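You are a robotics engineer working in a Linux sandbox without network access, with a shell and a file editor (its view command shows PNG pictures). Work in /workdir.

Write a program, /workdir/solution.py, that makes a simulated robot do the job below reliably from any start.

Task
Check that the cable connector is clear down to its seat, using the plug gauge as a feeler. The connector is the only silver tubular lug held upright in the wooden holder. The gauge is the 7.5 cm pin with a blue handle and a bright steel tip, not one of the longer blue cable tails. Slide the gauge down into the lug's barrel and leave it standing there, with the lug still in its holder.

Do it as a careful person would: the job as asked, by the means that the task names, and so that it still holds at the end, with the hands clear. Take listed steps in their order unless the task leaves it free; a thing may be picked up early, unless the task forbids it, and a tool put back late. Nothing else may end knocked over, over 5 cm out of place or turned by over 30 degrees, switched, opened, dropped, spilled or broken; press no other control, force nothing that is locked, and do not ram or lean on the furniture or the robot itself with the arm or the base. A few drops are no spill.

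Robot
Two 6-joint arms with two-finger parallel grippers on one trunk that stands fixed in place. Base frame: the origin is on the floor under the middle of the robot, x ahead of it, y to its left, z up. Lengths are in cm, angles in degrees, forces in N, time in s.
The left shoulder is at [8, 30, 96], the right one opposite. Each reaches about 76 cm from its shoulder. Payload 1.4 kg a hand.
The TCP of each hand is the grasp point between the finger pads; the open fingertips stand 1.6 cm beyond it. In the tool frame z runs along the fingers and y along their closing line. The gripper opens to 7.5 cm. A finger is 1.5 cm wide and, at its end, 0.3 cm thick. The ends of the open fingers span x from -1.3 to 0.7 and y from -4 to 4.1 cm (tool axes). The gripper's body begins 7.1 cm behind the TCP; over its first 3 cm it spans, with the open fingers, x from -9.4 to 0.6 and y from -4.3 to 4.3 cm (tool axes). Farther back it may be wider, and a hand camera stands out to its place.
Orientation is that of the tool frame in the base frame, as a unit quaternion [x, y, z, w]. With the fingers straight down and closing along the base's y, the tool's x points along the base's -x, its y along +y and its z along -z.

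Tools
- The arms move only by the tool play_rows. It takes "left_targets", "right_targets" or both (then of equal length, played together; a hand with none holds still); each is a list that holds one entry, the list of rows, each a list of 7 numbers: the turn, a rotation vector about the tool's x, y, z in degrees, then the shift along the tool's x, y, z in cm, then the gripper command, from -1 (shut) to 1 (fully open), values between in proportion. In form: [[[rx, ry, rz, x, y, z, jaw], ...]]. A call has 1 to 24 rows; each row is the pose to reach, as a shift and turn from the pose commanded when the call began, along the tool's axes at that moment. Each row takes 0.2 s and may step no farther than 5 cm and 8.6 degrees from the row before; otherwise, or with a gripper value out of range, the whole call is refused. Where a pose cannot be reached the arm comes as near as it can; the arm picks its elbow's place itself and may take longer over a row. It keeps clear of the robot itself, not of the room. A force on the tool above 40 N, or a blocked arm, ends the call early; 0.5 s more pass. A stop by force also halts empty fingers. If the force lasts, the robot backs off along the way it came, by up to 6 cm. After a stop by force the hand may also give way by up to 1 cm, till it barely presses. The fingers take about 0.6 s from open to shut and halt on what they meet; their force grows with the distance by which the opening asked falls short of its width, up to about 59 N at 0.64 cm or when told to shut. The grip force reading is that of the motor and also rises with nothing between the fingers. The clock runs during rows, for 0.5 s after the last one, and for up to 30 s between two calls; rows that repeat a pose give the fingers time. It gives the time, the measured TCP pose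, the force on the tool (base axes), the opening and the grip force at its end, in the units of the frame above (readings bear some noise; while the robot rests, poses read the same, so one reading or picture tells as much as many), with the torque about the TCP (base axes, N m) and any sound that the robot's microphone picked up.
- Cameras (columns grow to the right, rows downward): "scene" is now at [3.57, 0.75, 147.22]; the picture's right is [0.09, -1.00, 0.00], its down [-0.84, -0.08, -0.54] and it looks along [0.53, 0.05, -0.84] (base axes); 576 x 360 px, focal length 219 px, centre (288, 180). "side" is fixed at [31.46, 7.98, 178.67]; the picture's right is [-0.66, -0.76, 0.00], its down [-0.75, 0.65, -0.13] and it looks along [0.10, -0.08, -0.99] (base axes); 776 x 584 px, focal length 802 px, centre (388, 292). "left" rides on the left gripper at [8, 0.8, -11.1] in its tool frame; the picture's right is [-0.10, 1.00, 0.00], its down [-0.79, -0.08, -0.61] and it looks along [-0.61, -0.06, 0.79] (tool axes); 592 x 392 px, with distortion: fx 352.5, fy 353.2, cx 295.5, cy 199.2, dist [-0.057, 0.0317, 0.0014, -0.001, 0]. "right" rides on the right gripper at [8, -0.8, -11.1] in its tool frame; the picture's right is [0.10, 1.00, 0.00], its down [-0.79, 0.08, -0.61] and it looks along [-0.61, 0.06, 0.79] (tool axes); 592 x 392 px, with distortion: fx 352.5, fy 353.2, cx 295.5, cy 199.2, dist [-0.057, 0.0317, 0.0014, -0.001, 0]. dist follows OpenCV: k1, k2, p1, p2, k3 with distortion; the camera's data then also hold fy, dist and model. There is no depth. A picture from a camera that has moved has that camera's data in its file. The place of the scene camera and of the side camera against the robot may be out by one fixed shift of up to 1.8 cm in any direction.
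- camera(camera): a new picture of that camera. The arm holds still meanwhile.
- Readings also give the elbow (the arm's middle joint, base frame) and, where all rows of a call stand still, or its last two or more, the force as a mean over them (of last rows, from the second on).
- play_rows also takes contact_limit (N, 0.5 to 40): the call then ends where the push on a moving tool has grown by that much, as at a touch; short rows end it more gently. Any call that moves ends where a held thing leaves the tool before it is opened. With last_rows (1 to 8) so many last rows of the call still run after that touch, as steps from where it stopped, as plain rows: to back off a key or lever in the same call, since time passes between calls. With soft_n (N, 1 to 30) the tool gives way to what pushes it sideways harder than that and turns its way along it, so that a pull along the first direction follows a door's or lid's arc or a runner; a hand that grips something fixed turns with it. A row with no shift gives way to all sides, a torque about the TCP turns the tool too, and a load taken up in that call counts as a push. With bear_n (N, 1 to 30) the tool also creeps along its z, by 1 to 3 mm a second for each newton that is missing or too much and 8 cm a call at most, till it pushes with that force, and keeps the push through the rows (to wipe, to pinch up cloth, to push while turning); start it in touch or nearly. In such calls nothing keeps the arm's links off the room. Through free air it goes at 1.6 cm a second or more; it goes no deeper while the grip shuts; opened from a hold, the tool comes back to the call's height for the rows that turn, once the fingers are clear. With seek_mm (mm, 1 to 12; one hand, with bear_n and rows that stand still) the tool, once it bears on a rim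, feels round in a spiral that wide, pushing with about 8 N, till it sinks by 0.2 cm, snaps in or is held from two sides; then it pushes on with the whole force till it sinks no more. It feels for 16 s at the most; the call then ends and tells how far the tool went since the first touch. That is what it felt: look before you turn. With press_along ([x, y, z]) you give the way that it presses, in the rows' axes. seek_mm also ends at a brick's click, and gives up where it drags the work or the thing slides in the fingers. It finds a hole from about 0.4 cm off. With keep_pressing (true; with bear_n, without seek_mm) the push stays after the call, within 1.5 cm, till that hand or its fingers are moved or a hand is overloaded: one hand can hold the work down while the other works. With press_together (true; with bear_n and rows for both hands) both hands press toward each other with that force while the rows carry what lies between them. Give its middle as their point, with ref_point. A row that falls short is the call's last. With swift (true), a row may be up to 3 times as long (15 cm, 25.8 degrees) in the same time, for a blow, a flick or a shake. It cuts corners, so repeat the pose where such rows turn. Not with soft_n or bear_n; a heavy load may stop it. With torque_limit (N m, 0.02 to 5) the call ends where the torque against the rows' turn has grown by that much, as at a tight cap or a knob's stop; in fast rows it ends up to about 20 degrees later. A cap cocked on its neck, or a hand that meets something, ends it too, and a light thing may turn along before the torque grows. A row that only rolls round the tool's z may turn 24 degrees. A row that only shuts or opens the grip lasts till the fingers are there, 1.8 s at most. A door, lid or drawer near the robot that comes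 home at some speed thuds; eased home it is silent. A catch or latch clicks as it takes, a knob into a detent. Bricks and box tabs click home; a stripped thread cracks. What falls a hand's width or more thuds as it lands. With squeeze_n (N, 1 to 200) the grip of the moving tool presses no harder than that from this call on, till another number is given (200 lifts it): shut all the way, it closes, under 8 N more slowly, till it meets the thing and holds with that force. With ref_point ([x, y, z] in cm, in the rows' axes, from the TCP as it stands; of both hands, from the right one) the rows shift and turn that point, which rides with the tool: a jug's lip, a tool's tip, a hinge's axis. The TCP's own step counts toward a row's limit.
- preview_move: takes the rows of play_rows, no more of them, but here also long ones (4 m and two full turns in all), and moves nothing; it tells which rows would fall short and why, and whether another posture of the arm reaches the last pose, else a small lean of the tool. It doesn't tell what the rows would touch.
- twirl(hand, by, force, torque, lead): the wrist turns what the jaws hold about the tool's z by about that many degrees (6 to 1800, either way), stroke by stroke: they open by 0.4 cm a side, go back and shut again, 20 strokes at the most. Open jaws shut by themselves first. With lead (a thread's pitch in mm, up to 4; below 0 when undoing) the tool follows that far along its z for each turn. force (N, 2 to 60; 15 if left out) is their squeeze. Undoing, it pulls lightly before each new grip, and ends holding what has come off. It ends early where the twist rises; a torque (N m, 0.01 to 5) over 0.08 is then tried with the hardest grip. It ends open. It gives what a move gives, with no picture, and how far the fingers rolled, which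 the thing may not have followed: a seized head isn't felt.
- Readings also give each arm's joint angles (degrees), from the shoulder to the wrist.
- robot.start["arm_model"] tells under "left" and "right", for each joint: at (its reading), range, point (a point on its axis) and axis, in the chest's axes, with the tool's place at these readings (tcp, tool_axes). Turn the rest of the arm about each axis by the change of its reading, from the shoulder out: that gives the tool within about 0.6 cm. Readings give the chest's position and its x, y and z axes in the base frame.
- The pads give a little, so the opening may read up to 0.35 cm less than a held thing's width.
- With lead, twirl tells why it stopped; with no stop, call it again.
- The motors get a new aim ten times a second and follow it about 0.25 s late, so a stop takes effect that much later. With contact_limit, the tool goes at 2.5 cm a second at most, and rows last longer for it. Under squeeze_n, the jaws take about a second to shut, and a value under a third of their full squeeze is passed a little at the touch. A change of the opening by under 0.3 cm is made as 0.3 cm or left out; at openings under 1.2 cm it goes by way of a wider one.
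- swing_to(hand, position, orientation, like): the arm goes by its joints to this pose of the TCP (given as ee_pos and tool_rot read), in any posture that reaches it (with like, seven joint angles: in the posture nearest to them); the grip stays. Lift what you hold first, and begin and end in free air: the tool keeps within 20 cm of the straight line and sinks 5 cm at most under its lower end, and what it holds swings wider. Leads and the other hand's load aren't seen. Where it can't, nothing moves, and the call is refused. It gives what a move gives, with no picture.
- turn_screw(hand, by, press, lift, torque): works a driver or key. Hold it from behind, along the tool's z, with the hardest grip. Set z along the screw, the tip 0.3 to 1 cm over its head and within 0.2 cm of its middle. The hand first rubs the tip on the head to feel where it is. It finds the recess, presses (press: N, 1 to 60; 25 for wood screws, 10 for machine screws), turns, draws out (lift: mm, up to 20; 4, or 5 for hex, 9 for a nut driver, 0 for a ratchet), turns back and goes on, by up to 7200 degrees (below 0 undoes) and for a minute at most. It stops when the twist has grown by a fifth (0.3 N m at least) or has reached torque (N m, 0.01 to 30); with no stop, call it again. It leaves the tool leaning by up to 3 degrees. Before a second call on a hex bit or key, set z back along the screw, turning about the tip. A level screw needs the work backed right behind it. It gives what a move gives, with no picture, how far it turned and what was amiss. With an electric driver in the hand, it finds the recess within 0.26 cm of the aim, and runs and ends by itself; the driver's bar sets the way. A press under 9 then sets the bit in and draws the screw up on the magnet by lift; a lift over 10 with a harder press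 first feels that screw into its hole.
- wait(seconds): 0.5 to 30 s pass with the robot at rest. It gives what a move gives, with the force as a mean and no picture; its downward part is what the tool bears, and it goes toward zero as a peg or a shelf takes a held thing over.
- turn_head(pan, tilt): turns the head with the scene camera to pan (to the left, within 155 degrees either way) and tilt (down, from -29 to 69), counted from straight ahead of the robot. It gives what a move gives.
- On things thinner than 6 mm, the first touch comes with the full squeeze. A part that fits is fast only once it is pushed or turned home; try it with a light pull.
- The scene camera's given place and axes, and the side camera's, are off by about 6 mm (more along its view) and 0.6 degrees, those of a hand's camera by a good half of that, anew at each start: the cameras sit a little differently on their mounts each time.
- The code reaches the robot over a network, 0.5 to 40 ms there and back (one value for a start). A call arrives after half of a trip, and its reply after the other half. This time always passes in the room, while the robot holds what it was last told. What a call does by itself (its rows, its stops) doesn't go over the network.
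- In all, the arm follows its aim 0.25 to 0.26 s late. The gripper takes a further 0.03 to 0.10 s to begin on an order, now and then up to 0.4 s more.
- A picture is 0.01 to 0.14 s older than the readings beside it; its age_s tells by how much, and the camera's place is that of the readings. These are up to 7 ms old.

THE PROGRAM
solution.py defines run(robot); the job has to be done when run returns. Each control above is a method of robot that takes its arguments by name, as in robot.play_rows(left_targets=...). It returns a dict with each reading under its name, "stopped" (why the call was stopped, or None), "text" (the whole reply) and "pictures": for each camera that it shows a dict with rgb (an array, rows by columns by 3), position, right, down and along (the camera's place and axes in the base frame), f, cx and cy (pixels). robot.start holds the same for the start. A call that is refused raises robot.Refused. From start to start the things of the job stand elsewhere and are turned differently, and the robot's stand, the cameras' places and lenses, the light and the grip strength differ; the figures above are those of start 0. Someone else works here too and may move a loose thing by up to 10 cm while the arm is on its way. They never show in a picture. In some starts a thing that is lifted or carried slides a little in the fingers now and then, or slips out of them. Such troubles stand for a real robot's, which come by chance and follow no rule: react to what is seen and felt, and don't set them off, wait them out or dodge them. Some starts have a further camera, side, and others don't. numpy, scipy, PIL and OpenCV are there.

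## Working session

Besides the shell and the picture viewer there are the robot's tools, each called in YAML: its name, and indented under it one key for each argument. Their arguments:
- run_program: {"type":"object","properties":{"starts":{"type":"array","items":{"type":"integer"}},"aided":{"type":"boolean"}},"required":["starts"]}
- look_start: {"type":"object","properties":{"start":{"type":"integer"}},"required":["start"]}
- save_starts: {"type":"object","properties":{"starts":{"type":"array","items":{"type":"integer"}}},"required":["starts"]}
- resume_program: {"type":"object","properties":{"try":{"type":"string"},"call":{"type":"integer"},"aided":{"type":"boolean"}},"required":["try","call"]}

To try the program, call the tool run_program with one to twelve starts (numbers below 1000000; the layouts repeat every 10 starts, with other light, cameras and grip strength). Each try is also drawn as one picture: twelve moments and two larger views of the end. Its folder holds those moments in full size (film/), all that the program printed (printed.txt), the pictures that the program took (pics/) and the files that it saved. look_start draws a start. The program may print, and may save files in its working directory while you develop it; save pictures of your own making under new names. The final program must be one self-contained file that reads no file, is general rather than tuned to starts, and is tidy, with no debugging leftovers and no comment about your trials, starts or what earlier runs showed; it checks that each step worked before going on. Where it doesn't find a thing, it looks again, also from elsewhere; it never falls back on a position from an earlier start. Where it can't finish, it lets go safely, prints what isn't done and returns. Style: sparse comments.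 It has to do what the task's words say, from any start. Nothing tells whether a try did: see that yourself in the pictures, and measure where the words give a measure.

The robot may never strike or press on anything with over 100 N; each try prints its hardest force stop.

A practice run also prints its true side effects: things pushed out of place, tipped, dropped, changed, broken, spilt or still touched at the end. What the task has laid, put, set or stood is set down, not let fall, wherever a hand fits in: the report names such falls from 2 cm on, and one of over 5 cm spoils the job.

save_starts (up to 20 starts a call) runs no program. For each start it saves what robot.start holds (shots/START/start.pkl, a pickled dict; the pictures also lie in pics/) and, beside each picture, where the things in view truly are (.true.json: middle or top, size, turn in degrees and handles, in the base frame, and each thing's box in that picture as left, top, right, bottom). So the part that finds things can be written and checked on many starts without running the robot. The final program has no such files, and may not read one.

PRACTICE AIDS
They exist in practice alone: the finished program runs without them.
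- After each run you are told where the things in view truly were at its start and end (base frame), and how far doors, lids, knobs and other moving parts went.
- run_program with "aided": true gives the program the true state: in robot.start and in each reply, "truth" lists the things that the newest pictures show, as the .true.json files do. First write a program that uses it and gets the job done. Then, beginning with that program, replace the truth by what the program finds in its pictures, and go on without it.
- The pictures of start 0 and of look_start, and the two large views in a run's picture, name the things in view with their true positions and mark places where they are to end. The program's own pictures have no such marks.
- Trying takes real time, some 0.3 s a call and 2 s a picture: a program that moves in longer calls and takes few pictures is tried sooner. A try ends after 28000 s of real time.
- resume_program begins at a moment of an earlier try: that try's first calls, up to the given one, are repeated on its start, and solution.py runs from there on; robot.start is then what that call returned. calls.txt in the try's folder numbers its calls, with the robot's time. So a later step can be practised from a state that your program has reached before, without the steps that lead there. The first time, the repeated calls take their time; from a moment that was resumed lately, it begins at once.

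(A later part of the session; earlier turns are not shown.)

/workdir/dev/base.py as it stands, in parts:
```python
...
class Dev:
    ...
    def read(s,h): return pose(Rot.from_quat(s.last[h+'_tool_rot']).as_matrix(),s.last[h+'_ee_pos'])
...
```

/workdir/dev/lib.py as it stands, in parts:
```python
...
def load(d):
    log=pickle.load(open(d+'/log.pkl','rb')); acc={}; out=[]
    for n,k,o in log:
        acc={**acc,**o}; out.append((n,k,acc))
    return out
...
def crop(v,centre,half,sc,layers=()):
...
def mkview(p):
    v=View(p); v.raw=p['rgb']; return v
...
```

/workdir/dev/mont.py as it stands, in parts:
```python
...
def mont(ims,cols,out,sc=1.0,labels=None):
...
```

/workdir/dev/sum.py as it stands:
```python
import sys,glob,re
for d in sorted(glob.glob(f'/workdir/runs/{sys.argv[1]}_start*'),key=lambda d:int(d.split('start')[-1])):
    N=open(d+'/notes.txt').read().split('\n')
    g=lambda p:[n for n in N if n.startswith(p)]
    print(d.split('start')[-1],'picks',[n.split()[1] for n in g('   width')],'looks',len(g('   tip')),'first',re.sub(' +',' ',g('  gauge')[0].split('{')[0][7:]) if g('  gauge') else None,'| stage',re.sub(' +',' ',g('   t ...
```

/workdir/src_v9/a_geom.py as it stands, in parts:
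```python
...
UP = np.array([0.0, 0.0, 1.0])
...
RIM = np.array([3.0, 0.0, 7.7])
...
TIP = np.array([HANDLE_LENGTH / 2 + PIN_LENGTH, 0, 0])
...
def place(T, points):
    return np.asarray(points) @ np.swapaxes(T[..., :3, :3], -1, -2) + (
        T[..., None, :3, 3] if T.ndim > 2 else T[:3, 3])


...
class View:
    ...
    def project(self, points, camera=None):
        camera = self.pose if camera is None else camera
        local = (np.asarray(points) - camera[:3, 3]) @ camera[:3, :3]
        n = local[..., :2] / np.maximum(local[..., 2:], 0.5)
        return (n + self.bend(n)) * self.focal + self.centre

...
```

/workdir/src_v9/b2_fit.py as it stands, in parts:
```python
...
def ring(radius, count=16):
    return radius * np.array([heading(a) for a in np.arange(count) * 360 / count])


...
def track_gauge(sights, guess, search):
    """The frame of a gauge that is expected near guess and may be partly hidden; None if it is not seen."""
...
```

run_program:
  starts: [50,51,52,53,54,55,56,57,58,59]
  aided: true

```text
start 50: the program ran to its end; ended at 157 s after 113 calls; force stops 0; side effects: none; picture: runs/017_start50/film.png
truly, at the start (base frame, cm): plug gauge middle [47.6, 13.1, 84.5], turned -152.0 degrees; first lug barrel top [52.0, -2.4, 88.7], turned -180.0 degrees; stripped tail middle [50.0, -22.4, 84.6], turned -90.0 degrees; stripped tail middle [55.0, -22.4, 84.6], turned -90.0 degrees; wire brush middle [55.0, 45.0, 86.0], turned -90.0 degrees; lug holder middle [52.0, -5.4, 85.5], turned -180.0 degrees; lug crimper pointer middle [68.0, 21.5, 91.5], turned to 0.0 degrees (shut 0.0, open 240.0); large aluminium cable lug middle [52.0, -2.4, 88.2], turned -180.0 degrees; sponge middle [77.0, -35.0, 85.6]; lug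 crimper release valve middle [64.4, -1.5, 91.4], turned to 90.0 degrees (shut 0.0, open 90.0); lug crimper pump lever middle [67.2, -8.5, 105.4], turned to -0.0 degrees (shut 0.0, open 32.0); lug top drawer middle [61.9, 55.0, 66.3], slid to 0.0 (shut 0.0, open 36.0); gland top drawer middle [61.9, 5.0, 66.3], slid to 0.0 (shut 0.0, open 36.0); lug crimper die middle [73.0, 4.8, 92.1], slid to 0.0 (shut 0.0, open 4.0)
truly, at the end (base frame, cm): plug gauge middle [52.2, -3.2, 92.3], turned 102.0 degrees; first lug barrel top [52.1, -2.7, 88.7], turned 180.0 degrees; wire brush middle [55.0, 45.0, 86.0], turned -90.0 degrees; stripped tail middle [50.0, -22.4, 84.6], turned -90.0 degrees; sleeved joint middle [49.0, -65.0, 85.1], turned -90.0 degrees; stripped tail middle [55.0, -22.4, 84.6], turned -90.0 degrees; sleeved joint middle [55.0, -65.0, 85.1], turned -90.0 degrees; lug crimper pointer middle [68.0, 21.5, 91.5], turned to 0.0 degrees (shut 0.0, open 240.0)
truly, parts that move: lug crimper pointer turns from 0 (shut) to 240 (open) degrees: 0 at the start, 0 to 0 on the way, 0 at the end; lug crimper release valve turns from 0 (shut) to 90 (open) degrees: 90 at the start, 90 to 90 on the way, 90 at the end; lug crimper pump lever turns from 0 (shut) to 32 (open) degrees: -0 at the start, -0 to -0 on the way, -0 at the end; lug top drawer slides from 0 (shut) to 360 (open) mm: 0 at the start, 0 to 0 on the way, 0 at the end; gland top drawer slides from 0 (shut) to 360 (open) mm: 0 at the start, 0 to 0 on the way, 0 at the end; lug crimper die slides from 0 (shut) to 40 (open) mm: 0 at the start, 0 to 0 on the way, 0 at the end; gland second drawer slides from 0 (shut) to 360 (open) mm: 0 at the start, 0 to 0 on the way, 0 at the end
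['roll16', 'pitch48']
The gauge stands in the lug's barrel, down at the seat.
[]

start 51: the program ran to its end; ended at 155 s after 111 calls; force stops 0; side effects: none; picture: runs/017_start51/film.png
truly, at the start (base frame, cm): plug gauge middle [50.7, 19.9, 84.5], turned 94.0 degrees; first lug barrel top [47.0, 4.4, 88.7], turned 180.0 degrees; stripped tail middle [45.0, -15.6, 84.6], turned -90.0 degrees; stripped tail middle [50.0, -15.6, 84.6], turned -90.0 degrees; wire brush middle [50.0, 50.0, 86.0], turned -90.0 degrees; lug crimper pointer middle [63.0, 26.5, 91.5], turned to 0.0 degrees (shut 0.0, open 240.0); large aluminium cable lug middle [47.0, 4.4, 88.2], turned 180.0 degrees; lug holder middle [47.0, 1.4, 85.5], turned -180.0 degrees; sleeved joint middle [44.0, -60.0, 85.1], turned -90.0 degrees; sleeved joint middle [50.0, -60.0, 85.1], turned -90.0 degrees; sponge middle [72.0, -30.0, 85.6]; lug crimper release valve middle [59.4, 3.5, 91.4], turned to 90.0 degrees (shut 0.0, open 90.0); gland top drawer middle [56.9, 10.0, 66.3], slid to 0.0 (shut 0.0, open 36.0); lug crimper die middle [68.0, 9.8, 92.1], slid to 0.0 (shut 0.0, open 4.0); lug crimper pump lever middle [62.2, -3.5, 105.4], turned to -0.0 degrees (shut 0.0, open 32.0); lug top drawer middle [56.9, 60.0, 66.3], slid to 0.0 (shut 0.0, open 36.0)
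truly, at the end (base frame, cm): plug gauge middle [47.3, 4.4, 92.3], turned -89.0 degrees; first lug barrel top [47.1, 4.4, 88.7], turned 180.0 degrees; wire brush middle [50.0, 50.0, 86.0], turned -90.0 degrees; sleeved joint middle [44.0, -60.0, 85.1], turned -90.0 degrees; sleeved joint middle [50.0, -60.0, 85.1], turned -90.0 degrees; stripped tail middle [45.0, -15.6, 84.6], turned -90.0 degrees; stripped tail middle [50.0, -15.6, 84.6], turned -90.0 degrees; lug crimper pointer middle [63.0, 26.5, 91.5], turned to 0.0 degrees (shut 0.0, open 240.0); large aluminium cable lug middle [47.1, 4.4, 88.2], turned 180.0 degrees
truly, parts that move: lug crimper pointer turns from 0 (shut) to 240 (open) degrees: 0 at the start, 0 to 0 on the way, 0 at the end; lug crimper release valve turns from 0 (shut) to 90 (open) degrees: 90 at the start, 90 to 90 on the way, 90 at the end; gland top drawer slides from 0 (shut) to 360 (open) mm: 0 at the start, 0 to 0 on the way, 0 at the end; lug crimper die slides from 0 (shut) to 40 (open) mm: 0 at the start, 0 to 0 on the way, 0 at the end; lug crimper pump lever turns from 0 (shut) to 32 (open) degrees: -0 at the start, -0 to -0 on the way, -0 at the end; lug top drawer slides from 0 (shut) to 360 (open) mm: 0 at the start, 0 to 0 on the way, 0 at the end; cap cupboard left door turns from 0 (shut) to 105 (open) degrees: 0 at the start, 0 to 0 on the way, 0 at the end; gland second drawer slides from 0 (shut) to 360 (open) mm: 0 at the start, 0 to 0 on the way, 0 at the end
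['roll16', 'far']
The gauge stands in the lug's barrel, down at the seat.
[]

start 52: the program ran to its end; ended at 156 s after 111 calls; force stops 0; side effects: none; picture: runs/017_start52/film.png
truly, at the start (base frame, cm): plug gauge middle [52.7, 20.2, 84.5], turned 128.0 degrees; first lug barrel top [47.0, 7.5, 88.7], turned -180.0 degrees; stripped tail middle [45.0, -12.5, 84.6], turned -90.0 degrees; wire brush middle [50.0, 50.0, 86.0], turned -90.0 degrees; stripped tail middle [50.0, -12.5, 84.6], turned -90.0 degrees; lug crimper pointer middle [63.0, 26.5, 91.5], turned to 0.0 degrees (shut 0.0, open 240.0); large aluminium cable lug middle [47.0, 7.5, 88.2], turned -180.0 degrees; lug holder middle [47.0, 4.5, 85.5], turned -180.0 degrees; sponge middle [72.0, -30.0, 85.6]; lug crimper release valve middle [59.4, 3.5, 91.4], turned to 90.0 degrees (shut 0.0, open 90.0); gland top drawer middle [56.9, 10.0, 66.3], slid to 0.0 (shut 0.0, open 36.0); lug crimper die middle [68.0, 9.8, 92.1], slid to 0.0 (shut 0.0, open 4.0); lug crimper pump lever middle [62.2, -3.5, 105.4], turned to -0.0 degrees (shut 0.0, open 32.0); lug top drawer middle [56.9, 60.0, 66.3], slid to 0.0 (shut 0.0, open 36.0); cap cupboard left door middle [40.9, -32.6, 44.2], turned to 0.0 degrees (shut 0.0, open 105.0)
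truly, at the end (base frame, cm): plug gauge middle [47.0, 6.6, 92.3], turned 66.0 degrees; first lug barrel top [47.1, 7.2, 88.7], turned 180.0 degrees; wire brush middle [50.0, 50.0, 86.0], turned -90.0 degrees; sleeved joint middle [44.0, -60.0, 85.1], turned -90.0 degrees; sleeved joint middle [50.0, -60.0, 85.1], turned -90.0 degrees; stripped tail middle [45.0, -12.5, 84.6], turned -90.0 degrees; lug crimper pointer middle [63.0, 26.5, 91.5], turned to 0.0 degrees (shut 0.0, open 240.0); stripped tail middle [50.0, -12.5, 84.6], turned -90.0 degrees; large aluminium cable lug middle [47.1, 7.2, 88.2], turned 180.0 degrees; lug holder middle [47.0, 4.5, 85.5], turned 180.0 degrees
truly, parts that move: lug crimper pointer turns from 0 (shut) to 240 (open) degrees: 0 at the start, 0 to 0 on the way, 0 at the end; lug crimper release valve turns from 0 (shut) to 90 (open) degrees: 90 at the start, 90 to 90 on the way, 90 at the end; gland top drawer slides from 0 (shut) to 360 (open) mm: 0 at the start, 0 to 0 on the way, 0 at the end; lug crimper die slides from 0 (shut) to 40 (open) mm: 0 at the start, 0 to 0 on the way, 0 at the end; lug crimper pump lever turns from 0 (shut) to 32 (open) degrees: -0 at the start, -0 to -0 on the way, -0 at the end; lug top drawer slides from 0 (shut) to 360 (open) mm: 0 at the start, 0 to 0 on the way, 0 at the end; cap cupboard left door turns from 0 (shut) to 105 (open) degrees: 0 at the start, 0 to 0 on the way, 0 at the end; gland second drawer slides from 0 (shut) to 360 (open) mm: 0 at the start, 0 to 0 on the way, 0 at the end
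['relay', 'far']
The gauge stands in the lug's barrel, down at the seat.
['FAULT relay']

start 53: the program ran to its end; ended at 153 s after 109 calls; force stops 0; side effects: none; picture: runs/017_start53/film.png
truly, at the start (base frame, cm): plug gauge middle [45.3, 3.7, 84.5], turned 137.0 degrees; first lug barrel top [47.0, -26.0, 88.7], turned 180.0 degrees; lug holder middle [47.0, -29.0, 85.5], turned -180.0 degrees; large aluminium cable lug middle [47.0, -26.0, 88.2], turned 180.0 degrees; wire brush middle [50.0, 40.0, 86.0], turned -90.0 degrees; stripped tail middle [45.0, -46.0, 84.6], turned -90.0 degrees; stripped tail middle [50.0, -46.0, 84.6], turned -90.0 degrees; lug crimper release valve middle [59.4, -6.5, 91.4], turned to 90.0 degrees (shut 0.0, open 90.0); lug crimper pump lever middle [62.2, -13.5, 105.4], turned to -0.0 degrees (shut 0.0, open 32.0); sponge middle [72.0, -40.0, 85.6]; lug top drawer middle [56.9, 50.0, 66.3], slid to 0.0 (shut 0.0, open 36.0); sleeved joint middle [44.0, -70.0, 85.1], turned -90.0 degrees; gland top drawer middle [56.9, 0.0, 66.3], slid to 0.0 (shut 0.0, open 36.0); lug crimper die middle [68.0, -0.2, 92.1], slid to 0.0 (shut 0.0, open 4.0); sleeved joint middle [50.0, -70.0, 85.1], turned -90.0 degrees
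truly, at the end (base frame, cm): plug gauge middle [47.3, -25.1, 92.3], turned -93.0 degrees; first lug barrel top [47.2, -25.7, 88.7], turned 180.0 degrees; stripped tail middle [45.0, -46.0, 84.6], turned -90.0 degrees; large aluminium cable lug middle [47.2, -25.7, 88.2], turned 180.0 degrees; lug holder middle [47.0, -29.0, 85.5], turned 180.0 degrees; wire brush middle [50.0, 40.0, 86.0], turned -90.0 degrees; stripped tail middle [50.0, -46.0, 84.6], turned -90.0 degrees; sleeved joint middle [44.0, -70.0, 85.1], turned -90.0 degrees; sleeved joint middle [50.0, -70.0, 85.1], turned -90.0 degrees; lug crimper pump lever middle [62.2, -13.5, 105.4], turned to -0.0 degrees (shut 0.0, open 32.0); sponge middle [72.0, -40.0, 85.6]
truly, parts that move: lug crimper release valve turns from 0 (shut) to 90 (open) degrees: 90 at the start, 90 to 90 on the way, 90 at the end; lug crimper pump lever turns from 0 (shut) to 32 (open) degrees: -0 at the start, -0 to -0 on the way, -0 at the end; lug top drawer slides from 0 (shut) to 360 (open) mm: 0 at the start, 0 to 0 on the way, 0 at the end; gland top drawer slides from 0 (shut) to 360 (open) mm: 0 at the start, 0 to 0 on the way, 0 at the end; lug crimper die slides from 0 (shut) to 40 (open) mm: 0 at the start, 0 to 0 on the way, 0 at the end; gland second drawer slides from 0 (shut) to 360 (open) mm: 0 at the start, 0 to 0 on the way, 0 at the end
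['roll16', 'farther']
The gauge stands in the lug's barrel, down at the seat.
[]

start 54: the program ran to its end; ended at 150 s after 109 calls; force stops 0; side effects: none; picture: runs/017_start54/film.png
truly, at the start (base frame, cm): plug gauge middle [48.9, -0.3, 84.5], turned -147.0 degrees; first lug barrel top [52.0, -16.4, 88.7], turned 180.0 degrees; stripped tail middle [50.0, -36.4, 84.6], turned -90.0 degrees; lug holder middle [52.0, -19.4, 85.5], turned -180.0 degrees; stripped tail middle [55.0, -36.4, 84.6], turned -90.0 degrees; large aluminium cable lug middle [52.0, -16.4, 88.2], turned 180.0 degrees; wire brush middle [55.0, 45.0, 86.0], turned -90.0 degrees; sponge middle [77.0, -35.0, 85.6]; lug crimper release valve middle [64.4, -1.5, 91.4], turned to 90.0 degrees (shut 0.0, open 90.0); sleeved joint middle [55.0, -65.0, 85.1], turned -90.0 degrees; lug crimper pump lever middle [67.2, -8.5, 105.4], turned to -0.0 degrees (shut 0.0, open 32.0); lug top drawer middle [61.9, 55.0, 66.3], slid to 0.0 (shut 0.0, open 36.0); gland top drawer middle [61.9, 5.0, 66.3], slid to 0.0 (shut 0.0, open 36.0); lug crimper die middle [73.0, 4.8, 92.1], slid to 0.0 (shut 0.0, open 4.0)
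truly, at the end (base frame, cm): plug gauge middle [52.3, -16.3, 92.3], turned -84.0 degrees; first lug barrel top [52.1, -16.4, 88.7], turned 180.0 degrees; stripped tail middle [50.0, -36.4, 84.6], turned -90.0 degrees; wire brush middle [55.0, 45.0, 86.0], turned -90.0 degrees; stripped tail middle [55.0, -36.4, 84.6], turned -90.0 degrees; lug holder middle [52.0, -19.4, 85.5], turned 180.0 degrees; large aluminium cable lug middle [52.1, -16.4, 88.2], turned 180.0 degrees; sleeved joint middle [49.0, -65.0, 85.1], turned -90.0 degrees; sleeved joint middle [55.0, -65.0, 85.1], turned -90.0 degrees
truly, parts that move: lug crimper release valve turns from 0 (shut) to 90 (open) degrees: 90 at the start, 90 to 90 on the way, 90 at the end; lug crimper pump lever turns from 0 (shut) to 32 (open) degrees: -0 at the start, -0 to -0 on the way, -0 at the end; lug top drawer slides from 0 (shut) to 360 (open) mm: 0 at the start, 0 to 0 on the way, 0 at the end; gland top drawer slides from 0 (shut) to 360 (open) mm: 0 at the start, 0 to 0 on the way, 0 at the end; lug crimper die slides from 0 (shut) to 40 (open) mm: 0 at the start, 0 to 0 on the way, 0 at the end; gland second drawer slides from 0 (shut) to 360 (open) mm: 0 at the start, 0 to 0 on the way, 0 at the end; hot air station power switch turns from 0 (shut) to 50 (open) degrees: -0 at the start, -0 to -0 on the way, -0 at the end; cap cupboard left door turns from 0 (shut) to 105 (open) degrees: 0 at the start, 0 to 0 on the way, 0 at the end
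['pitch48', 'farther']
The gauge stands in the lug's barrel, down at the seat.
[]

start 55: the program ran to its end; ended at 130 s after 81 calls; force stops 0; side effects: none; picture: runs/017_start55/film.png
truly, at the start (base frame, cm): plug gauge middle [44.4, -5.4, 84.5], turned -91.0 degrees; first lug barrel top [53.4, -13.0, 88.7], turned -180.0 degrees; stripped tail middle [51.4, -33.0, 84.6], turned -90.0 degrees; wire brush middle [50.0, 40.0, 86.0], turned -90.0 degrees; stripped tail middle [56.4, -33.0, 84.6], turned -90.0 degrees; lug holder middle [53.4, -16.0, 85.5], turned -180.0 degrees; large aluminium cable lug middle [53.4, -13.0, 88.2], turned -180.0 degrees; lug crimper pointer middle [63.0, 16.5, 91.5], turned to 0.0 degrees (shut 0.0, open 240.0); lug crimper release valve middle [59.4, -6.5, 91.4], turned to 90.0 degrees (shut 0.0, open 90.0); lug crimper pump lever middle [62.2, -13.5, 105.4], turned to -0.0 degrees (shut 0.0, open 32.0); sponge middle [72.0, -40.0, 85.6]; lug top drawer middle [56.9, 50.0, 66.3], slid to 0.0 (shut 0.0, open 36.0); gland top drawer middle [56.9, 0.0, 66.3], slid to 0.0 (shut 0.0, open 36.0); lug crimper die middle [68.0, -0.2, 92.1], slid to 0.0 (shut 0.0, open 4.0)
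truly, at the end (base frame, cm): plug gauge middle [53.2, -12.3, 92.3], turned -34.0 degrees; first lug barrel top [53.5, -12.7, 88.7], turned 180.0 degrees; wire brush middle [50.0, 40.0, 86.0], turned -90.0 degrees; stripped tail middle [51.4, -33.0, 84.6], turned -90.0 degrees; stripped tail middle [56.4, -33.0, 84.6], turned -90.0 degrees; lug holder middle [53.4, -16.0, 85.5], turned 180.0 degrees; sleeved joint middle [44.0, -70.0, 85.1], turned -90.0 degrees; large aluminium cable lug middle [53.5, -12.7, 88.2], turned 180.0 degrees; sleeved joint middle [50.0, -70.0, 85.1], turned -90.0 degrees; lug crimper pump lever middle [62.2, -13.5, 105.4], turned to -0.0 degrees (shut 0.0, open 32.0); lug crimper pointer middle [63.0, 16.5, 91.5], turned to 0.0 degrees (shut 0.0, open 240.0); sponge middle [72.0, -40.0, 85.6]
truly, parts that move: lug crimper pointer turns from 0 (shut) to 240 (open) degrees: 0 at the start, 0 to 0 on the way, 0 at the end; lug crimper release valve turns from 0 (shut) to 90 (open) degrees: 90 at the start, 90 to 90 on the way, 90 at the end; lug crimper pump lever turns from 0 (shut) to 32 (open) degrees: -0 at the start, -0 to -0 on the way, -0 at the end; lug top drawer slides from 0 (shut) to 360 (open) mm: 0 at the start, 0 to 0 on the way, 0 at the end; gland top drawer slides from 0 (shut) to 360 (open) mm: 0 at the start, 0 to 0 on the way, 0 at the end; lug crimper die slides from 0 (shut) to 40 (open) mm: 0 at the start, 0 to 0 on the way, 0 at the end; gland second drawer slides from 0 (shut) to 360 (open) mm: 0 at the start, 0 to 0 on the way, 0 at the end
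['roll16', 'relay']
The gauge stands in the lug's barrel, down at the seat.
[]

start 56: the program ran to its end; ended at 760 s after 591 calls; force stops 0; side effects: none; picture: runs/017_start56/film.png
truly, at the start (base frame, cm): plug gauge middle [43.5, 5.8, 84.5], turned 101.0 degrees; first lug barrel top [47.0, -14.8, 88.7], turned 180.0 degrees; stripped tail middle [45.0, -34.8, 84.6], turned -90.0 degrees; stripped tail middle [50.0, -34.8, 84.6], turned -90.0 degrees; lug holder middle [47.0, -17.8, 85.5], turned -180.0 degrees; wire brush middle [50.0, 45.0, 86.0], turned -90.0 degrees; large aluminium cable lug middle [47.0, -14.8, 88.2], turned 180.0 degrees; sponge middle [72.0, -35.0, 85.6]; lug crimper release valve middle [59.4, -1.5, 91.4], turned to 90.0 degrees (shut 0.0, open 90.0); lug crimper pump lever middle [62.2, -8.5, 105.4], turned to -0.0 degrees (shut 0.0, open 32.0); lug top drawer middle [56.9, 55.0, 66.3], slid to 0.0 (shut 0.0, open 36.0); gland top drawer middle [56.9, 5.0, 66.3], slid to 0.0 (shut 0.0, open 36.0); lug crimper die middle [68.0, 4.8, 92.1], slid to 0.0 (shut 0.0, open 4.0); cap cupboard left door middle [40.9, -37.6, 44.2], turned to 0.0 degrees (shut 0.0, open 105.0)
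truly, at the end (base frame, cm): plug gauge middle [47.2, -16.1, 92.2], turned 83.0 degrees; first lug barrel top [47.2, -15.2, 88.6], turned 180.0 degrees; stripped tail middle [45.0, -34.8, 84.6], turned -90.0 degrees; wire brush middle [50.0, 45.0, 86.0], turned -90.0 degrees; stripped tail middle [50.0, -34.8, 84.6], turned -90.0 degrees; lug holder middle [47.0, -17.8, 85.5], turned 180.0 degrees; large aluminium cable lug middle [47.2, -15.2, 88.2], turned 180.0 degrees; sleeved joint middle [44.0, -65.0, 85.1], turned -90.0 degrees; sleeved joint middle [50.0, -65.0, 85.1], turned -90.0 degrees; lug crimper pump lever middle [62.2, -8.5, 105.4], turned to -0.0 degrees (shut 0.0, open 32.0)
truly, parts that move: lug crimper release valve turns from 0 (shut) to 90 (open) degrees: 90 at the start, 90 to 90 on the way, 90 at the end; lug crimper pump lever turns from 0 (shut) to 32 (open) degrees: -0 at the start, -0 to -0 on the way, -0 at the end; lug top drawer slides from 0 (shut) to 360 (open) mm: 0 at the start, 0 to 0 on the way, 0 at the end; gland top drawer slides from 0 (shut) to 360 (open) mm: 0 at the start, 0 to 0 on the way, 0 at the end; lug crimper die slides from 0 (shut) to 40 (open) mm: 0 at the start, 0 to 0 on the way, 0 at the end; cap cupboard left door turns from 0 (shut) to 105 (open) degrees: 0 at the start, 0 to 0 on the way, 0 at the end; gland second drawer slides from 0 (shut) to 360 (open) mm: 0 at the start, 0 to 0 on the way, 0 at the end
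['relay', 'farther']
The gauge stands in the lug's barrel, down at the seat.
['TROUBLE the gauge could not be taken the right way round', 'TROUBLE the pin did not go down into the barrel', 'FAULT relay']

start 57: the program ran to its end; ended at 147 s after 106 calls; force stops 0; side effects: none; picture: runs/017_start57/film.png
truly, at the start (base frame, cm): plug gauge middle [48.6, 15.5, 84.5], turned -26.0 degrees; first lug barrel top [52.9, -8.0, 88.7], turned -180.0 degrees; stripped tail middle [50.9, -28.0, 84.6], turned -90.0 degrees; wire brush middle [50.0, 45.0, 86.0], turned -90.0 degrees; stripped tail middle [55.9, -28.0, 84.6], turned -90.0 degrees; lug holder middle [52.9, -11.0, 85.5], turned -180.0 degrees; lug crimper pointer middle [63.0, 21.5, 91.5], turned to 0.0 degrees (shut 0.0, open 240.0); large aluminium cable lug middle [52.9, -8.0, 88.2], turned -180.0 degrees; sponge middle [72.0, -35.0, 85.6]; lug crimper release valve middle [59.4, -1.5, 91.4], turned to 90.0 degrees (shut 0.0, open 90.0); lug crimper pump lever middle [62.2, -8.5, 105.4], turned to -0.0 degrees (shut 0.0, open 32.0); sleeved joint middle [44.0, -65.0, 85.1], turned -90.0 degrees; sleeved joint middle [50.0, -65.0, 85.1], turned -90.0 degrees; gland top drawer middle [56.9, 5.0, 66.3], slid to 0.0 (shut 0.0, open 36.0); lug top drawer middle [56.9, 55.0, 66.3], slid to 0.0 (shut 0.0, open 36.0); lug crimper die middle [68.0, 4.8, 92.1], slid to 0.0 (shut 0.0, open 4.0)
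truly, at the end (base frame, cm): plug gauge middle [52.7, -8.6, 92.3], turned 31.0 degrees; first lug barrel top [53.0, -8.3, 88.7], turned -180.0 degrees; wire brush middle [50.0, 45.0, 86.0], turned -90.0 degrees; stripped tail middle [50.9, -28.0, 84.6], turned -90.0 degrees; sleeved joint middle [44.0, -65.0, 85.1], turned -90.0 degrees; stripped tail middle [55.9, -28.0, 84.6], turned -90.0 degrees; sleeved joint middle [50.0, -65.0, 85.1], turned -90.0 degrees; lug crimper pointer middle [63.0, 21.5, 91.5], turned to 0.0 degrees (shut 0.0, open 240.0); lug holder middle [52.9, -11.0, 85.5], turned 180.0 degrees; large aluminium cable lug middle [53.0, -8.2, 88.2], turned -180.0 degrees
truly, parts that move: lug crimper pointer turns from 0 (shut) to 240 (open) degrees: 0 at the start, 0 to 0 on the way, 0 at the end; lug crimper release valve turns from 0 (shut) to 90 (open) degrees: 90 at the start, 90 to 90 on the way, 90 at the end; lug crimper pump lever turns from 0 (shut) to 32 (open) degrees: -0 at the start, -0 to -0 on the way, -0 at the end; gland top drawer slides from 0 (shut) to 360 (open) mm: 0 at the start, 0 to 0 on the way, 0 at the end; lug top drawer slides from 0 (shut) to 360 (open) mm: 0 at the start, 0 to 0 on the way, 0 at the end; lug crimper die slides from 0 (shut) to 40 (open) mm: 0 at the start, 0 to 0 on the way, 0 at the end; cap cupboard left door turns from 0 (shut) to 105 (open) degrees: 0 at the start, 0 to 0 on the way, 0 at the end; gland second drawer slides from 0 (shut) to 360 (open) mm: 0 at the start, 0 to 0 on the way, 0 at the end
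['roll16', 'far']
The gauge stands in the lug's barrel, down at the seat.
[]

start 58: the program ran to its end; ended at 131 s after 88 calls; force stops 0; side effects: none; picture: runs/017_start58/film.png
truly, at the start (base frame, cm): plug gauge middle [41.6, 21.5, 84.5], turned -73.0 degrees; first lug barrel top [47.0, 2.5, 88.7], turned -180.0 degrees; stripped tail middle [45.0, -17.5, 84.6], turned -90.0 degrees; wire brush middle [50.0, 45.0, 86.0], turned -90.0 degrees; stripped tail middle [50.0, -17.5, 84.6], turned -90.0 degrees; lug crimper pointer middle [63.0, 21.5, 91.5], turned to 0.0 degrees (shut 0.0, open 240.0); large aluminium cable lug middle [47.0, 2.5, 88.2], turned -180.0 degrees; lug holder middle [47.0, -0.5, 85.5], turned -180.0 degrees; sponge middle [72.0, -35.0, 85.6]; lug crimper release valve middle [59.4, -1.5, 91.4], turned to 90.0 degrees (shut 0.0, open 90.0); lug crimper pump lever middle [62.2, -8.5, 105.4], turned to -0.0 degrees (shut 0.0, open 32.0); sleeved joint middle [44.0, -65.0, 85.1], turned -90.0 degrees; sleeved joint middle [50.0, -65.0, 85.1], turned -90.0 degrees; gland top drawer middle [56.9, 5.0, 66.3], slid to 0.0 (shut 0.0, open 36.0); lug top drawer middle [56.9, 55.0, 66.3], slid to 0.0 (shut 0.0, open 36.0); lug crimper die middle [68.0, 4.8, 92.1], slid to 0.0 (shut 0.0, open 4.0)
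truly, at the end (base frame, cm): plug gauge middle [47.0, 2.4, 92.3], turned 73.0 degrees; first lug barrel top [47.0, 2.5, 88.7], turned 180.0 degrees; wire brush middle [50.0, 45.0, 86.0], turned -90.0 degrees; stripped tail middle [45.0, -17.5, 84.6], turned -90.0 degrees; sleeved joint middle [44.0, -65.0, 85.1], turned -90.0 degrees; stripped tail middle [50.0, -17.5, 84.6], turned -90.0 degrees; sleeved joint middle [50.0, -65.0, 85.1], turned -90.0 degrees; lug crimper pointer middle [63.0, 21.5, 91.5], turned to 0.0 degrees (shut 0.0, open 240.0); insulation strip middle [50.3, 76.0, 87.1], turned -90.0 degrees; large aluminium cable lug middle [47.0, 2.5, 88.2], turned 180.0 degrees
truly, parts that move: lug crimper pointer turns from 0 (shut) to 240 (open) degrees: 0 at the start, 0 to 0 on the way, 0 at the end; lug crimper release valve turns from 0 (shut) to 90 (open) degrees: 90 at the start, 90 to 90 on the way, 90 at the end; lug crimper pump lever turns from 0 (shut) to 32 (open) degrees: -0 at the start, -0 to -0 on the way, -0 at the end; gland top drawer slides from 0 (shut) to 360 (open) mm: 0 at the start, 0 to 0 on the way, 0 at the end; lug top drawer slides from 0 (shut) to 360 (open) mm: 0 at the start, 0 to 0 on the way, 0 at the end; lug crimper die slides from 0 (shut) to 40 (open) mm: 0 at the start, 0 to 0 on the way, 0 at the end
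['roll16']
The gauge stands in the lug's barrel, down at the seat.
[]

start 59: the program ran to its end; ended at 141 s after 102 calls; force stops 0; side effects: none; picture: runs/017_start59/film.png
truly, at the start (base frame, cm): plug gauge middle [62.8, 4.4, 84.5], turned -176.0 degrees; first lug barrel top [62.0, -5.1, 88.7], turned -180.0 degrees; stripped tail middle [60.0, -25.1, 84.6], turned -90.0 degrees; stripped tail middle [65.0, -25.1, 84.6], turned -90.0 degrees; wire brush middle [65.0, 40.0, 86.0], turned -90.0 degrees; lug holder middle [62.0, -8.1, 85.5], turned -180.0 degrees; large aluminium cable lug middle [62.0, -5.1, 88.2], turned -180.0 degrees; lug crimper release valve middle [74.4, -6.5, 91.4], turned to 90.0 degrees (shut 0.0, open 90.0); lug top drawer middle [71.9, 50.0, 66.3], slid to 0.0 (shut 0.0, open 36.0); sleeved joint middle [59.0, -70.0, 85.1], turned -90.0 degrees; lug crimper pump lever middle [77.2, -13.5, 105.4], turned to -0.0 degrees (shut 0.0, open 32.0)
truly, at the end (base frame, cm): plug gauge middle [62.4, -5.1, 92.3], turned 51.0 degrees; first lug barrel top [62.1, -5.1, 88.7], turned 180.0 degrees; stripped tail middle [60.0, -25.1, 84.6], turned -90.0 degrees; wire brush middle [65.0, 40.0, 86.0], turned -90.0 degrees; stripped tail middle [65.0, -25.1, 84.6], turned -90.0 degrees
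truly, parts that move: lug crimper release valve turns from 0 (shut) to 90 (open) degrees: 90 at the start, 90 to 90 on the way, 90 at the end; lug top drawer slides from 0 (shut) to 360 (open) mm: 0 at the start, 0 to 0 on the way, 0 at the end; lug crimper pump lever turns from 0 (shut) to 32 (open) degrees: -0 at the start, -0 to -0 on the way, -0 at the end; lug crimper die slides from 0 (shut) to 40 (open) mm: 0 at the start, 0 to 0 on the way, 0 at the end; gland top drawer slides from 0 (shut) to 360 (open) mm: 0 at the start, 0 to 0 on the way, 0 at the end; lug crimper pointer turns from 0 (shut) to 240 (open) degrees: 0 at the start, 0 to 0 on the way, 0 at the end; gland second drawer slides from 0 (shut) to 360 (open) mm: 0 at the start, 0 to 0 on the way, 0 at the end
['pitch48', 'roll16', 'far']
The gauge stands in the lug's barrel, down at the seat.
[]
```

```bash
cd /workdir; python dev/sum.py 017; grep -v -e settle -e sink -e 'holder support' -e 'watch off' runs/017_start56/notes.txt | cut -c1-170 | head -120
```

```text
50 picks ['0.9', '0.93'] looks 6 first  [49.84 12.17 84.58] -156.01  | stage  [ 3.46 -1.24 0.82] lean [-2.9 8.24]  [] 0
51 picks ['1.04', '0.93'] looks 5 first  [50.47 17.81 84.58] 90.04  | stage  [2.04 4.7 1.86] lean [-3.05 3.71]  [] 0
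52 picks ['1.04', '1.06'] looks 5 first  [53.9 18.79 84.58] 126.37  | stage  [4.77 0.59 2.24] lean [-2.26 2.05]  [] 0
53 picks ['1.04', '0.95'] looks 6 first  [47.21 2.01 84.58] 138.24  | stage  [-3.5 -0.24 -0.11] lean [ 2.97 -0.22]  [] 0
54 picks ['1.01', '1.05'] looks 5 first  [50.73 0.31 84.58] -144.13  | stage  [-3.03 4.01 1.56] lean [-0.71 0.1 ]  [] 0
55 picks ['1.0'] looks 5 first  [45.39 -2.62 84.59] -96.63  | stage  [-4.11 -1.22 1.56] lean [ 3.23 -1.41]  [] 0
56 picks ['0.95', '1.02', '1.02', '1.05'] looks 66 first  [44.48 3.48 84.58] 102.73  | stage  [4.82 1.21 1.19] lean [ 1.98 -2.03]  ['the gauge could not be taken the right way round', 'the pin did not go down into the barrel'] 2
57 picks ['1.02', '0.93'] looks 5 first  [47.69 16.23 84.59] -24.73  | stage  [ 3.81 -0.48 1.57] lean [-1.34 0.33]  [] 0
58 picks ['0.94'] looks 6 first  [40.76 23.48 84.59] -74.06  | stage  [4.84 1.03 2.84] lean [-3.3 -6.46]  [] 0
59 picks ['1.02', '0.94'] looks 5 first  [65.58 3.98 84.58] -179.39  | stage  [5.12 0.46 1.85] lean [-2.47 2.74]  [] 0
  overview (array([ 44.83, -17.58,  84.  ]), np.float64(92.66508388519287)) [41.78  4.08 84.6 ] [ 43.2  -34.62  84.6 ] [ 48.06 -34.44  84.6 ]
   survey right [ 46.89 -17.07  84.19   2.2    0.02]
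   survey left [ 47.43 -18.47  84.51   1.75   0.02]
   insertion left 4.12 -50.0 1.8 [20. 50.] [26. 20.] [46. 46.] [2.07 1.75] [3.35 4.01]
   insertion right 5.12 30.0 1.83 [-70. -40.] [26. 26.] [46. 46.] [3. 3.] [9.11 5.39]
    blob [44.62  3.25 84.57] 4.21 1.33 [0.56 0.01] 0.96 True True [44.84  3.07 84.21]
  gauge [44.48  3.48 84.58] 102.73 {'left': np.float64(-0.14), 'right': np.float64(1.15)}
    blob [44.15  4.45 84.57] 4.22 1.21 [0.31 0.01] 0.95 True True [44.02  4.56 85.16]
   hover sees [44.02  4.56 85.16] 96.38 tool [43.9   3.44 88.93]
  gauge [44.02  4.56 84.57] 96.38 {'left': np.float64(1.52), 'right': np.float64(0.16)}
    blob [43.7   3.11 84.57] 4.18 1.03 [0.3  0.02] 0.8 True True [43.69  3.1  84.47]
   hover sees [43.69  3.1  84.47] 101.24 tool [43.78  4.6  88.87]
  gauge [43.69  3.1  84.57] 101.24 {'left': np.float64(0.97), 'right': np.float64(1.42)}
    blob [44.17  4.45 84.57] 4.21 1.22 [0.35 0.01] 0.95 True True [44.02  4.55 85.18]
   hover sees [44.02  4.55 85.18] 96.4 tool [43.28  3.08 88.99]
  gauge [44.02  4.55 84.57] 96.4 {'left': np.float64(1.52), 'right': np.float64(0.18)}
    blob [43.69  3.09 84.57] 4.22 1.03 [0.31 0.02] 0.78 True True [43.67  3.1  84.5 ]
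   hover sees [43.67  3.1  84.5 ] 101.27 tool [43.8   4.47 88.89]
  gauge [43.67  3.1  84.57] 101.27 {'left': np.float64(0.98), 'right': np.float64(1.42)}
    blob [44.22  4.44 84.57] 4.23 1.24 [0.34 0.01] 0.96 True True [44.04  4.55 85.23]
   hover sees [44.04  4.55 85.23] 96.12 tool [43.03  2.98 88.83]
  gauge [44.04  4.55 84.57] 96.12 {'left': np.float64(1.52), 'right': np.float64(0.07)}
    blob [43.71  3.12 84.57] 4.21 1.02 [0.29 0.02] 0.79 True True [43.68  3.16 84.51]
   hover sees [43.68  3.16 84.51] 101.25 tool [43.81  4.65 88.93]
  gauge [43.68  3.16 84.57] 101.25 {'left': np.float64(1.05), 'right': np.float64(1.44)}
    blob [44.04  4.7  84.57] 4.23 1.22 [0.58 0.01] 0.96 True True [43.86  4.81 85.34]
   hover sees [43.86  4.81 85.34] 96.59 tool [43.63  2.79 88.97]
TROUBLE the gauge could not be taken the right way round
  overview (array([ 47.21, -17.82,  84.  ]), np.float64(93.15426993370056)) [44.12  3.92 84.6 ] [ 45.53 -34.8   84.6 ] [ 50.36 -34.64  84.6 ]
   survey right [ 46.9  -17.17  84.15   2.39   0.01]
   survey left [ 47.3  -18.62  84.65   2.24   0.02]
   insertion left 4.15 -50.0 1.83 [20. 50.] [26. 20.] [46. 46.] [2.04 1.67] [3.37 3.97]
   insertion right 5.13 40.0 1.83 [-70. -40.] [26. 26.] [46. 46.] [3. 3.] [9.11 5.44]
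    blob [44.61  3.23 84.57] 4.22 1.33 [0.48 0.01] 0.95 True True [44.81  3.07 84.25]
  gauge [44.41  3.46 84.58] 102.75 {'left': np.float64(-0.08), 'right': np.float64(1.25)}
    blob [44.15  4.48 84.57] 4.21 1.21 [0.38 0.02] 0.94 True True [44.02  4.58 85.16]
   hover sees [44.02  4.58 85.16] 96.44 tool [44.12  3.59 88.97]
  gauge [44.02  4.58 84.57] 96.44 {'left': np.float64(1.52), 'right': np.float64(0.18)}
    blob [43.68  3.15 84.57] 4.17 1.06 [0.3  0.02] 0.85 True True [43.69  3.11 84.44]
   hover sees [43.69  3.11 84.44] 101.13 tool [43.71  4.59 88.96]
  gauge [43.69  3.11 84.57] 101.13 {'left': np.float64(1.02), 'right': np.float64(1.02)}
    blob [43.65  3.13 84.57] 4.15 1.13 [0.34 0.02] 0.97 True True [43.66  3.12 84.59]
   hover sees [43.66  3.12 84.59] 101.74 tool [43.55  3.22 89.04]
   width 0.95 z 86.37
   insertion left 3.15 -70.0 1.4 [10. 40.] [26. 20.] [46. 46.] [2.42 2.84] [3.58 3.39]
    track [0.61 0.66] [0.03 0.02]
   rim [ 3.04 -0.03  7.73] [0.88 0.49]
   tip [4.82 1.21 1.19] lean [ 1.98 -2.03] tool [44.46 -9.4  99.85]
    track [0.64 0.62] [0.33 0.35]
   rim [2.99 0.04 7.75] [0.52 0.91]
   tip [1.95 0.4  0.92] lean [ 0.2  -1.03] tool [ 45.5  -12.1   99.69]
    track [0.67 0.66] [0.45 0.45]
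   rim [2.98 0.05 7.78] [0.93 0.41]
   tip [ 0.36 -0.68  0.91] lean [ 0.4  -1.96] tool [ 46.05 -14.   100.01]
    track [0.66 0.61] [0.84 0.85]
   tip [ 0.19 -0.2   0.58] lean [ 4.56 -5.65] tool [ 45.36 -14.41  99.66]
    track [0.69 0.62] [0.32 0.32]
   tip [-0.21  0.36  0.35] lean [-2.93  3.99] tool [ 45.66 -14.19  99.5 ]
    track [0.62 0.66] [0.18 0.18]
   tip [ 0.13 -0.34  0.47] lean [ 1.92 -2.28] tool [ 45.81 -14.26  99.67]
    track [0.63 0.6 ] [0.23 0.23]
   tip [ 0.05 -0.27  0.6 ] lean [ 1.92 -3.55] tool [ 45.62 -14.36  99.83]
    track [0.68 0.67] [0.08 0.08]
   tip [-0.12  0.33  0.91] lean [-0.91  3.29] tool [ 45.73 -14.23 100.09]
    track [0.58 0.74] [0.42 0.41]
   rim [2.52 2.27 8.56] [0.94 0.45]
   tip [-0.14 -0.03  1.22] lean [0.09 0.23] tool [ 45.9  -14.22 100.26]
    track [0.65 0.64] [0.23 0.24]
   tip [-0.02 -0.74 -0.24] lean [-2.39 -4.01] tool [ 45.87 -14.11  98.86]
    track [0.61 0.62] [0.44 0.44]
   tip [-0.83  1.16  0.41] lean [-9.39 12.61] tool [ 45.82 -14.03  99.4 ]
    track [0.63 0.57] [0.29 0.29]
   rim [ 3.02 -0.13  7.71] [0.53 0.9 ]
   tip [ 1.11 -1.14  1.36] lean [  9.31 -11.24] tool [ 45.87 -14.03 100.23]
    track [0.65 0.71] [0.14 0.13]
   rim [ 3.01 -0.1   7.76] [0.91 0.49]
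   tip [-0.43  0.28  1.59] lean [-2.45  2.45] tool [ 45.76 -14.31 100.53]
    track [0.73 0.58] [0.29 0.29]
   rim [2.58 2.07 8.51] [0.58 0.87]
   tip [ 0.03 -0.14  1.25] lean [ 0.47 -3.48] tool [ 45.85 -14.05 100.15]
    track [0.69 0.6 ] [0.39 0.39]
   tip [ 0.05 -0.19  0.66] lean [ 1.64 -3.01] tool [ 46.   -14.13  99.74]
    track [0.61 0.67] [0.2 0.2]
   tip [-0.75  1.05  0.74] lean [-10.12  13.94] tool [ 46.07 -14.04  99.63]
    track [0.6  0.65] [0.02 0.02]
   rim [2.57 2.1  8.52] [0.95 0.55]
   tip [ 1.06 -1.28  1.47] lean [ 11.11 -11.38] tool [ 45.88 -14.29 100.42]
    track [0.72 0.67] [0.24 0.25]
   rim [ 3.05 -0.18  7.7 ] [0.53 0.9 ]
   tip [-0.12  0.03  1.73] lean [ 3.25 -5.99] tool [ 45.6  -14.29 100.68]
    track [0.62 0.73] [0.6  0.59]
   tip [-0.03  0.05  0.92] lean [-4.67  5.98] tool [ 46.15 -13.93  99.95]
    track [0.62 0.66] [0.54 0.55]
   tip [-0.09  0.1   0.6 ] lean [0.09 2.01] tool [ 45.85 -14.34  99.7 ]
    track [0.65 0.66] [0.14 0.14]
   tip [-0.72  0.39 -0.06] lean [-6.95  6.99] tool [ 45.98 -14.29  98.87]
    track [0.73 0.61] [0.14 0.14]
   tip [-0.14  0.1  -0.11] lean [-5.61  6.  ] tool [ 45.89 -14.16  99.16]
    track [0.55 0.73] [0.56 0.55]
   rim [ 3.14 -0.28  7.68] [0.79 0.56]
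   tip [-0.73  1.08  1.43] lean [-7.09  9.5 ] tool [ 45.83 -14.13 100.35]
    track [0.65 0.56] [0.12 0.12]
   rim [ 3.09 -0.21  7.7 ] [0.53 0.86]
   tip [ 0.94 -0.57  1.8 ] lean [ 4.96 -3.98] tool [ 45.95 -13.74 100.77]
    track [0.59 0.68] [0.63 0.62]
   rim [ 3.03 -0.13  7.74] [0.98 0.54]
   tip [-0.06  0.24  2.04] lean [ 0.59 -2.54] tool [ 45.65 -14.03 100.89]
    track [0.67 0.69] [0.07 0.07]
   tip [ 0.8  -0.45  0.37] lean [ 1.89 -2.75] tool [ 45.97 -13.59  99.5 ]
    track [0.57 0.67] [0.41 0.4 ]
   tip [-0.55  0.74  0.92] lean [-7.98  7.88] tool [ 45.79 -14.06  99.74]
    track [0.62 0.52] [0.52 0.52]
   rim [ 3.05 -0.19  7.72] [0.54 0.86]
   tip [ 0.98 -0.98  1.12] lean [ 8.46 -8.53] tool [ 45.99 -14.12 100.03]
    track [0.57 0.7 ] [0.25 0.25]
   rim [ 3.01 -0.07  7.79] [0.92 0.54]
   tip [ 0.02 -0.15  1.2 ] lean [ 2.03 -5.68] tool [ 45.75 -14.1  100.17]
    track [0.69 0.68] [0.5  0.51]
   rim [ 3.06 -0.16  7.73] [0.58 0.88]
   tip [-0.2   0.74  1.37] lean [-5.95  6.82] tool [ 46.06 -13.64 100.3 ]
```

```bash
cd /workdir; cat dev/replay.py | head -60; cat dev/mont.py; grep -l track_gauge dev/*.py
```

```text
exec(open('/workdir/dev/lib.py').read())
class Stop(Exception): pass
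class Replay:
    class Refused(Exception): pass
    def __init__(s,d,upto=10**9):
        s.log=pickle.load(open(d+'/log.pkl','rb')); s.start=s.log[0][2]; s.i=0; s.upto=upto
    def __getattr__(s,n):
        def f(**k):
            s.i+=1
            if s.i>s.upto or s.i>=len(s.log) or s.log[s.i][0]!=n: raise Stop(s.i,n)
            return s.log[s.i][2]
        return f
def replay(d,upto=10**9):
    r=Replay(d,upto); job=Job(r)
    try: job.work()
    except Stop as e: print('stopped',e)
    return job
import sys,cv2,numpy as np
def mont(ims,cols,out,sc=1.0,labels=None):
    h=max(i.shape[0] for i in ims); w=max(i.shape[1] for i in ims)
    rows=(len(ims)+cols-1)//cols
    M=np.zeros((rows*h,cols*w,3),np.uint8)
    for k,i in enumerate(ims):
        i=i.copy()
        if labels: cv2.putText(i,str(labels[k]),(4,16),cv2.FONT_HERSHEY_SIMPLEX,0.55,(0,255,255),1,cv2.LINE_AA)
        M[k//cols*h:k//cols*h+i.shape[0],k%cols*w:k%cols*w+i.shape[1]]=i
    if sc!=1: M=cv2.resize(M,None,fx=sc,fy=sc,interpolation=cv2.INTER_AREA if sc<1 else cv2.INTER_CUBIC)
    cv2.imwrite(out,M)
if __name__=='__main__':
    fs=sys.argv[4:]
    mont([cv2.imread(f) for f in fs],int(sys.argv[2]),sys.argv[1],float(sys.argv[3]),[f[-22:] for f in fs])
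dev/harvest.py
dev/t12.py
dev/t13.py
dev/t7.py
```

```bash
cd /workdir; cat dev/harvest.py dev/t13.py; ls data; du -sh runs data; df -h /workdir | tail -1
```

```text
"""replays runs with their own solution.py and keeps the inputs of track_gauge"""
import sys,pickle,glob,os,numpy as np
class Stop(Exception): pass
class Replay:
    class Refused(Exception): pass
    def __init__(s,d):
        s.log=pickle.load(open(d+'/log.pkl','rb')); s.start=s.log[0][2]; s.i=0
    def __getattr__(s,n):
        def f(**k):
            s.i+=1
            if s.i>=len(s.log) or s.log[s.i][0]!=n: raise Stop(s.i,n)
            return s.log[s.i][2]
        return f
for d in sys.argv[1:]:
    out='/workdir/data/'+os.path.basename(d)+'.pkl'
    if os.path.exists(out): continue
    G={}; exec(open(d+'/solution.py').read(),G)
    V=G['View']; init=V.__init__
    def new(s,p): init(s,p); s.picture=p
    V.__init__=new
    rec=[]; tg=G['track_gauge']; r=Replay(d); job=G['Job'](r)
    def track(sights,guess,*a):
        g=tg(sights,guess,*a); arm=job.watch.arm.other if job.watch else None
        rec.append(dict(pics=[v.picture for v,c in sights],cams=[c for v,c in sights],guess=guess,got=g,call=r.i,holder=job.room.holder,tool=arm and arm.pose,held=bool(arm and arm.grasp is not None),rim=job.watch and job.watch.rim))
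        return g
    G['track_gauge']=track
    try: job.work()
    except Stop as e: print('stopped',d,e)
    pickle.dump(rec,open(out,'wb')); print(d,len(rec))
exec(open('/workdir/dev/lib.py').read())
R=pickle.load(open('/workdir/data/010_start1040.pkl','rb'))
r=R[1]; S=[(mkview(p),c) for p,c in zip(r['pics'],r['cams'])]; guess=r['guess']
ends = np.concatenate([ring(HANDLE_RADIUS) + s * HANDLE_LENGTH * UP for s in (-0.5, 0.5)])
outline, middle, pixels = place(guess, ends[:, ::-1]), guess[:3, 3], []
ims=[]
for view,camera in S:
    print(view.project(middle,camera),matches(view, view.blue / 0.12, view.project(outline, camera), view.project(middle, camera), 50, 5))
    ims+= [view.raw[::-1,::-1,::-1],np.dstack([np.uint8(np.clip(view.blue/0.12,0,1)*255)[::-1,::-1]]*3)]
mont(ims,2,'/workdir/dev/m1.png')
r=R[4]; S=[(mkview(p),c) for p,c in zip(r['pics'],r['cams'])]
G=track_gauge(S,r['guess'])
for v,C in S:
    o=pin_middle(v,np.linalg.inv(G)@C,3.6); print(C[:3,3],o.misfit(np.eye(4))[[0,-1]],o.scale[0],o.weight.mean())
009_start30.pkl
009_start31.pkl
009_start32.pkl
009_start33.pkl
009_start34.pkl
009_start35.pkl
009_start36.pkl
009_start37.pkl
009_start38.pkl
009_start39.pkl
010_start1040.pkl
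010_start10939.pkl
010_start123457.pkl
010_start2151.pkl
010_start3262.pkl
010_start4373.pkl
010_start5484.pkl
010_start654325.pkl
010_start6595.pkl
010_start7606.pkl
010_start8717.pkl
010_start9828.pkl
blobs.pk
patches.pk
2.8G	runs
209M	data
/dev/vda        252G  4.4G   77G   6% /
```

```bash
cd /workdir; ls runs/017_start56; time python dev/harvest.py runs/016_start4* runs/017_start5* 2>&1 | tail -25
```

```text
calls.txt
film
film.png
log.pkl
notes.txt
pics
printed.txt
solution.py
runs/016_start44 6
runs/016_start45 5
runs/016_start46 14
runs/016_start47 5
runs/016_start48 5
runs/016_start49 8
stopped runs/017_start50 (17, 'camera')
runs/017_start50 0
runs/017_start51 0
runs/017_start52 0
stopped runs/017_start53 (15, 'camera')
runs/017_start53 0
stopped runs/017_start54 (15, 'camera')
runs/017_start54 0
runs/017_start55 5
Traceback (most recent call last):
  File "/workdir/dev/harvest.py", line 27, in <module>
    try: job.work()
         ~~~~~~~~^^
  File "<string>", line 1227, in work
  File "<string>", line 1137, in take_gauge
  File "<string>", line 1298, in pick
  File "<string>", line 1071, in pick
  File "<string>", line 785, in look
KeyError: 'left'
real	1m56.798s
user	1m49.221s
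sys	0m7.507s
```

```bash
cd /workdir; rm data/017_*; python - <<'E'
s=open('dev/harvest.py').read()
s=s.replace("    V=G['View']","    if 'force' in G: G['FAULT'][:]=eval(open(d+'/printed.txt').readline()); G['force']()\n    V=G['View']")
open('dev/harvest.py','w').write(s)
E
head -2 runs/017_start56/printed.txt; (python dev/harvest.py runs/017_start5[0-5] 2>&1 | tail -25) & python dev/harvest.py runs/017_start5[6-9] 2>&1 | tail; wait
```

```text
['relay', 'farther']
The gauge stands in the lug's barrel, down at the seat.
runs/017_start50 6
runs/017_start51 5
runs/017_start52 5
runs/017_start53 6
runs/017_start54 5
runs/017_start55 5
runs/017_start56 66
runs/017_start57 5
runs/017_start58 6
runs/017_start59 5
```

```bash
cd /workdir; cat > dev/t29.py <<'E'
exec(open('/workdir/dev/lib.py').read())
note=lambda *a:None
R=pickle.load(open(f'/workdir/data/{sys.argv[1]}.pkl','rb'))
ims=[];labels=[]
for k in map(int,sys.argv[2:]):
    r=R[k]; S=[(mkview(p),c) for p,c in zip(r['pics'],r['cams'])]
    G=track_gauge(S,r['guess'],50)
    print(k,place(G,TIP)-r['rim'],np.degrees(G[:2,0]),'guess',place(r['guess'],TIP)-r['rim'],np.degrees(r['guess'][:2,0]))
    for v,C in S:
        axis=place(G,np.outer(np.linspace(-1.95,5.55,16),[1,0,0]))
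        ims.append(crop(v,v.project(RIM+3.5*UP,C),(26,50),6,[(v.project(axis,C),(0,0,255)),(v.project(r['rim']+ring(0.8),C),(0,255,0))])); labels.append(k)
mont(ims,4,'/workdir/dev/m1.png',1,labels)
E
python dev/t29.py 017_start56 9 10 14 15
```

```text
9 [-0.02 -0.74 -0.24] [-2.39 -4.01] guess [-0.29 -0.24 -0.09] [-2.05 -1.64]
10 [-0.83  1.16  0.41] [-9.39 12.61] guess [ 0.35 -0.42  0.18] [-0.26 -1.96]
14 [ 0.05 -0.19  0.66] [ 1.64 -3.01] guess [-0.04 -0.01  0.79] [ 0.64 -1.39]
15 [-0.75  1.05  0.74] [-10.12  13.94] guess [-0.04  0.05  0.52] [ 0.26 -0.68]
```

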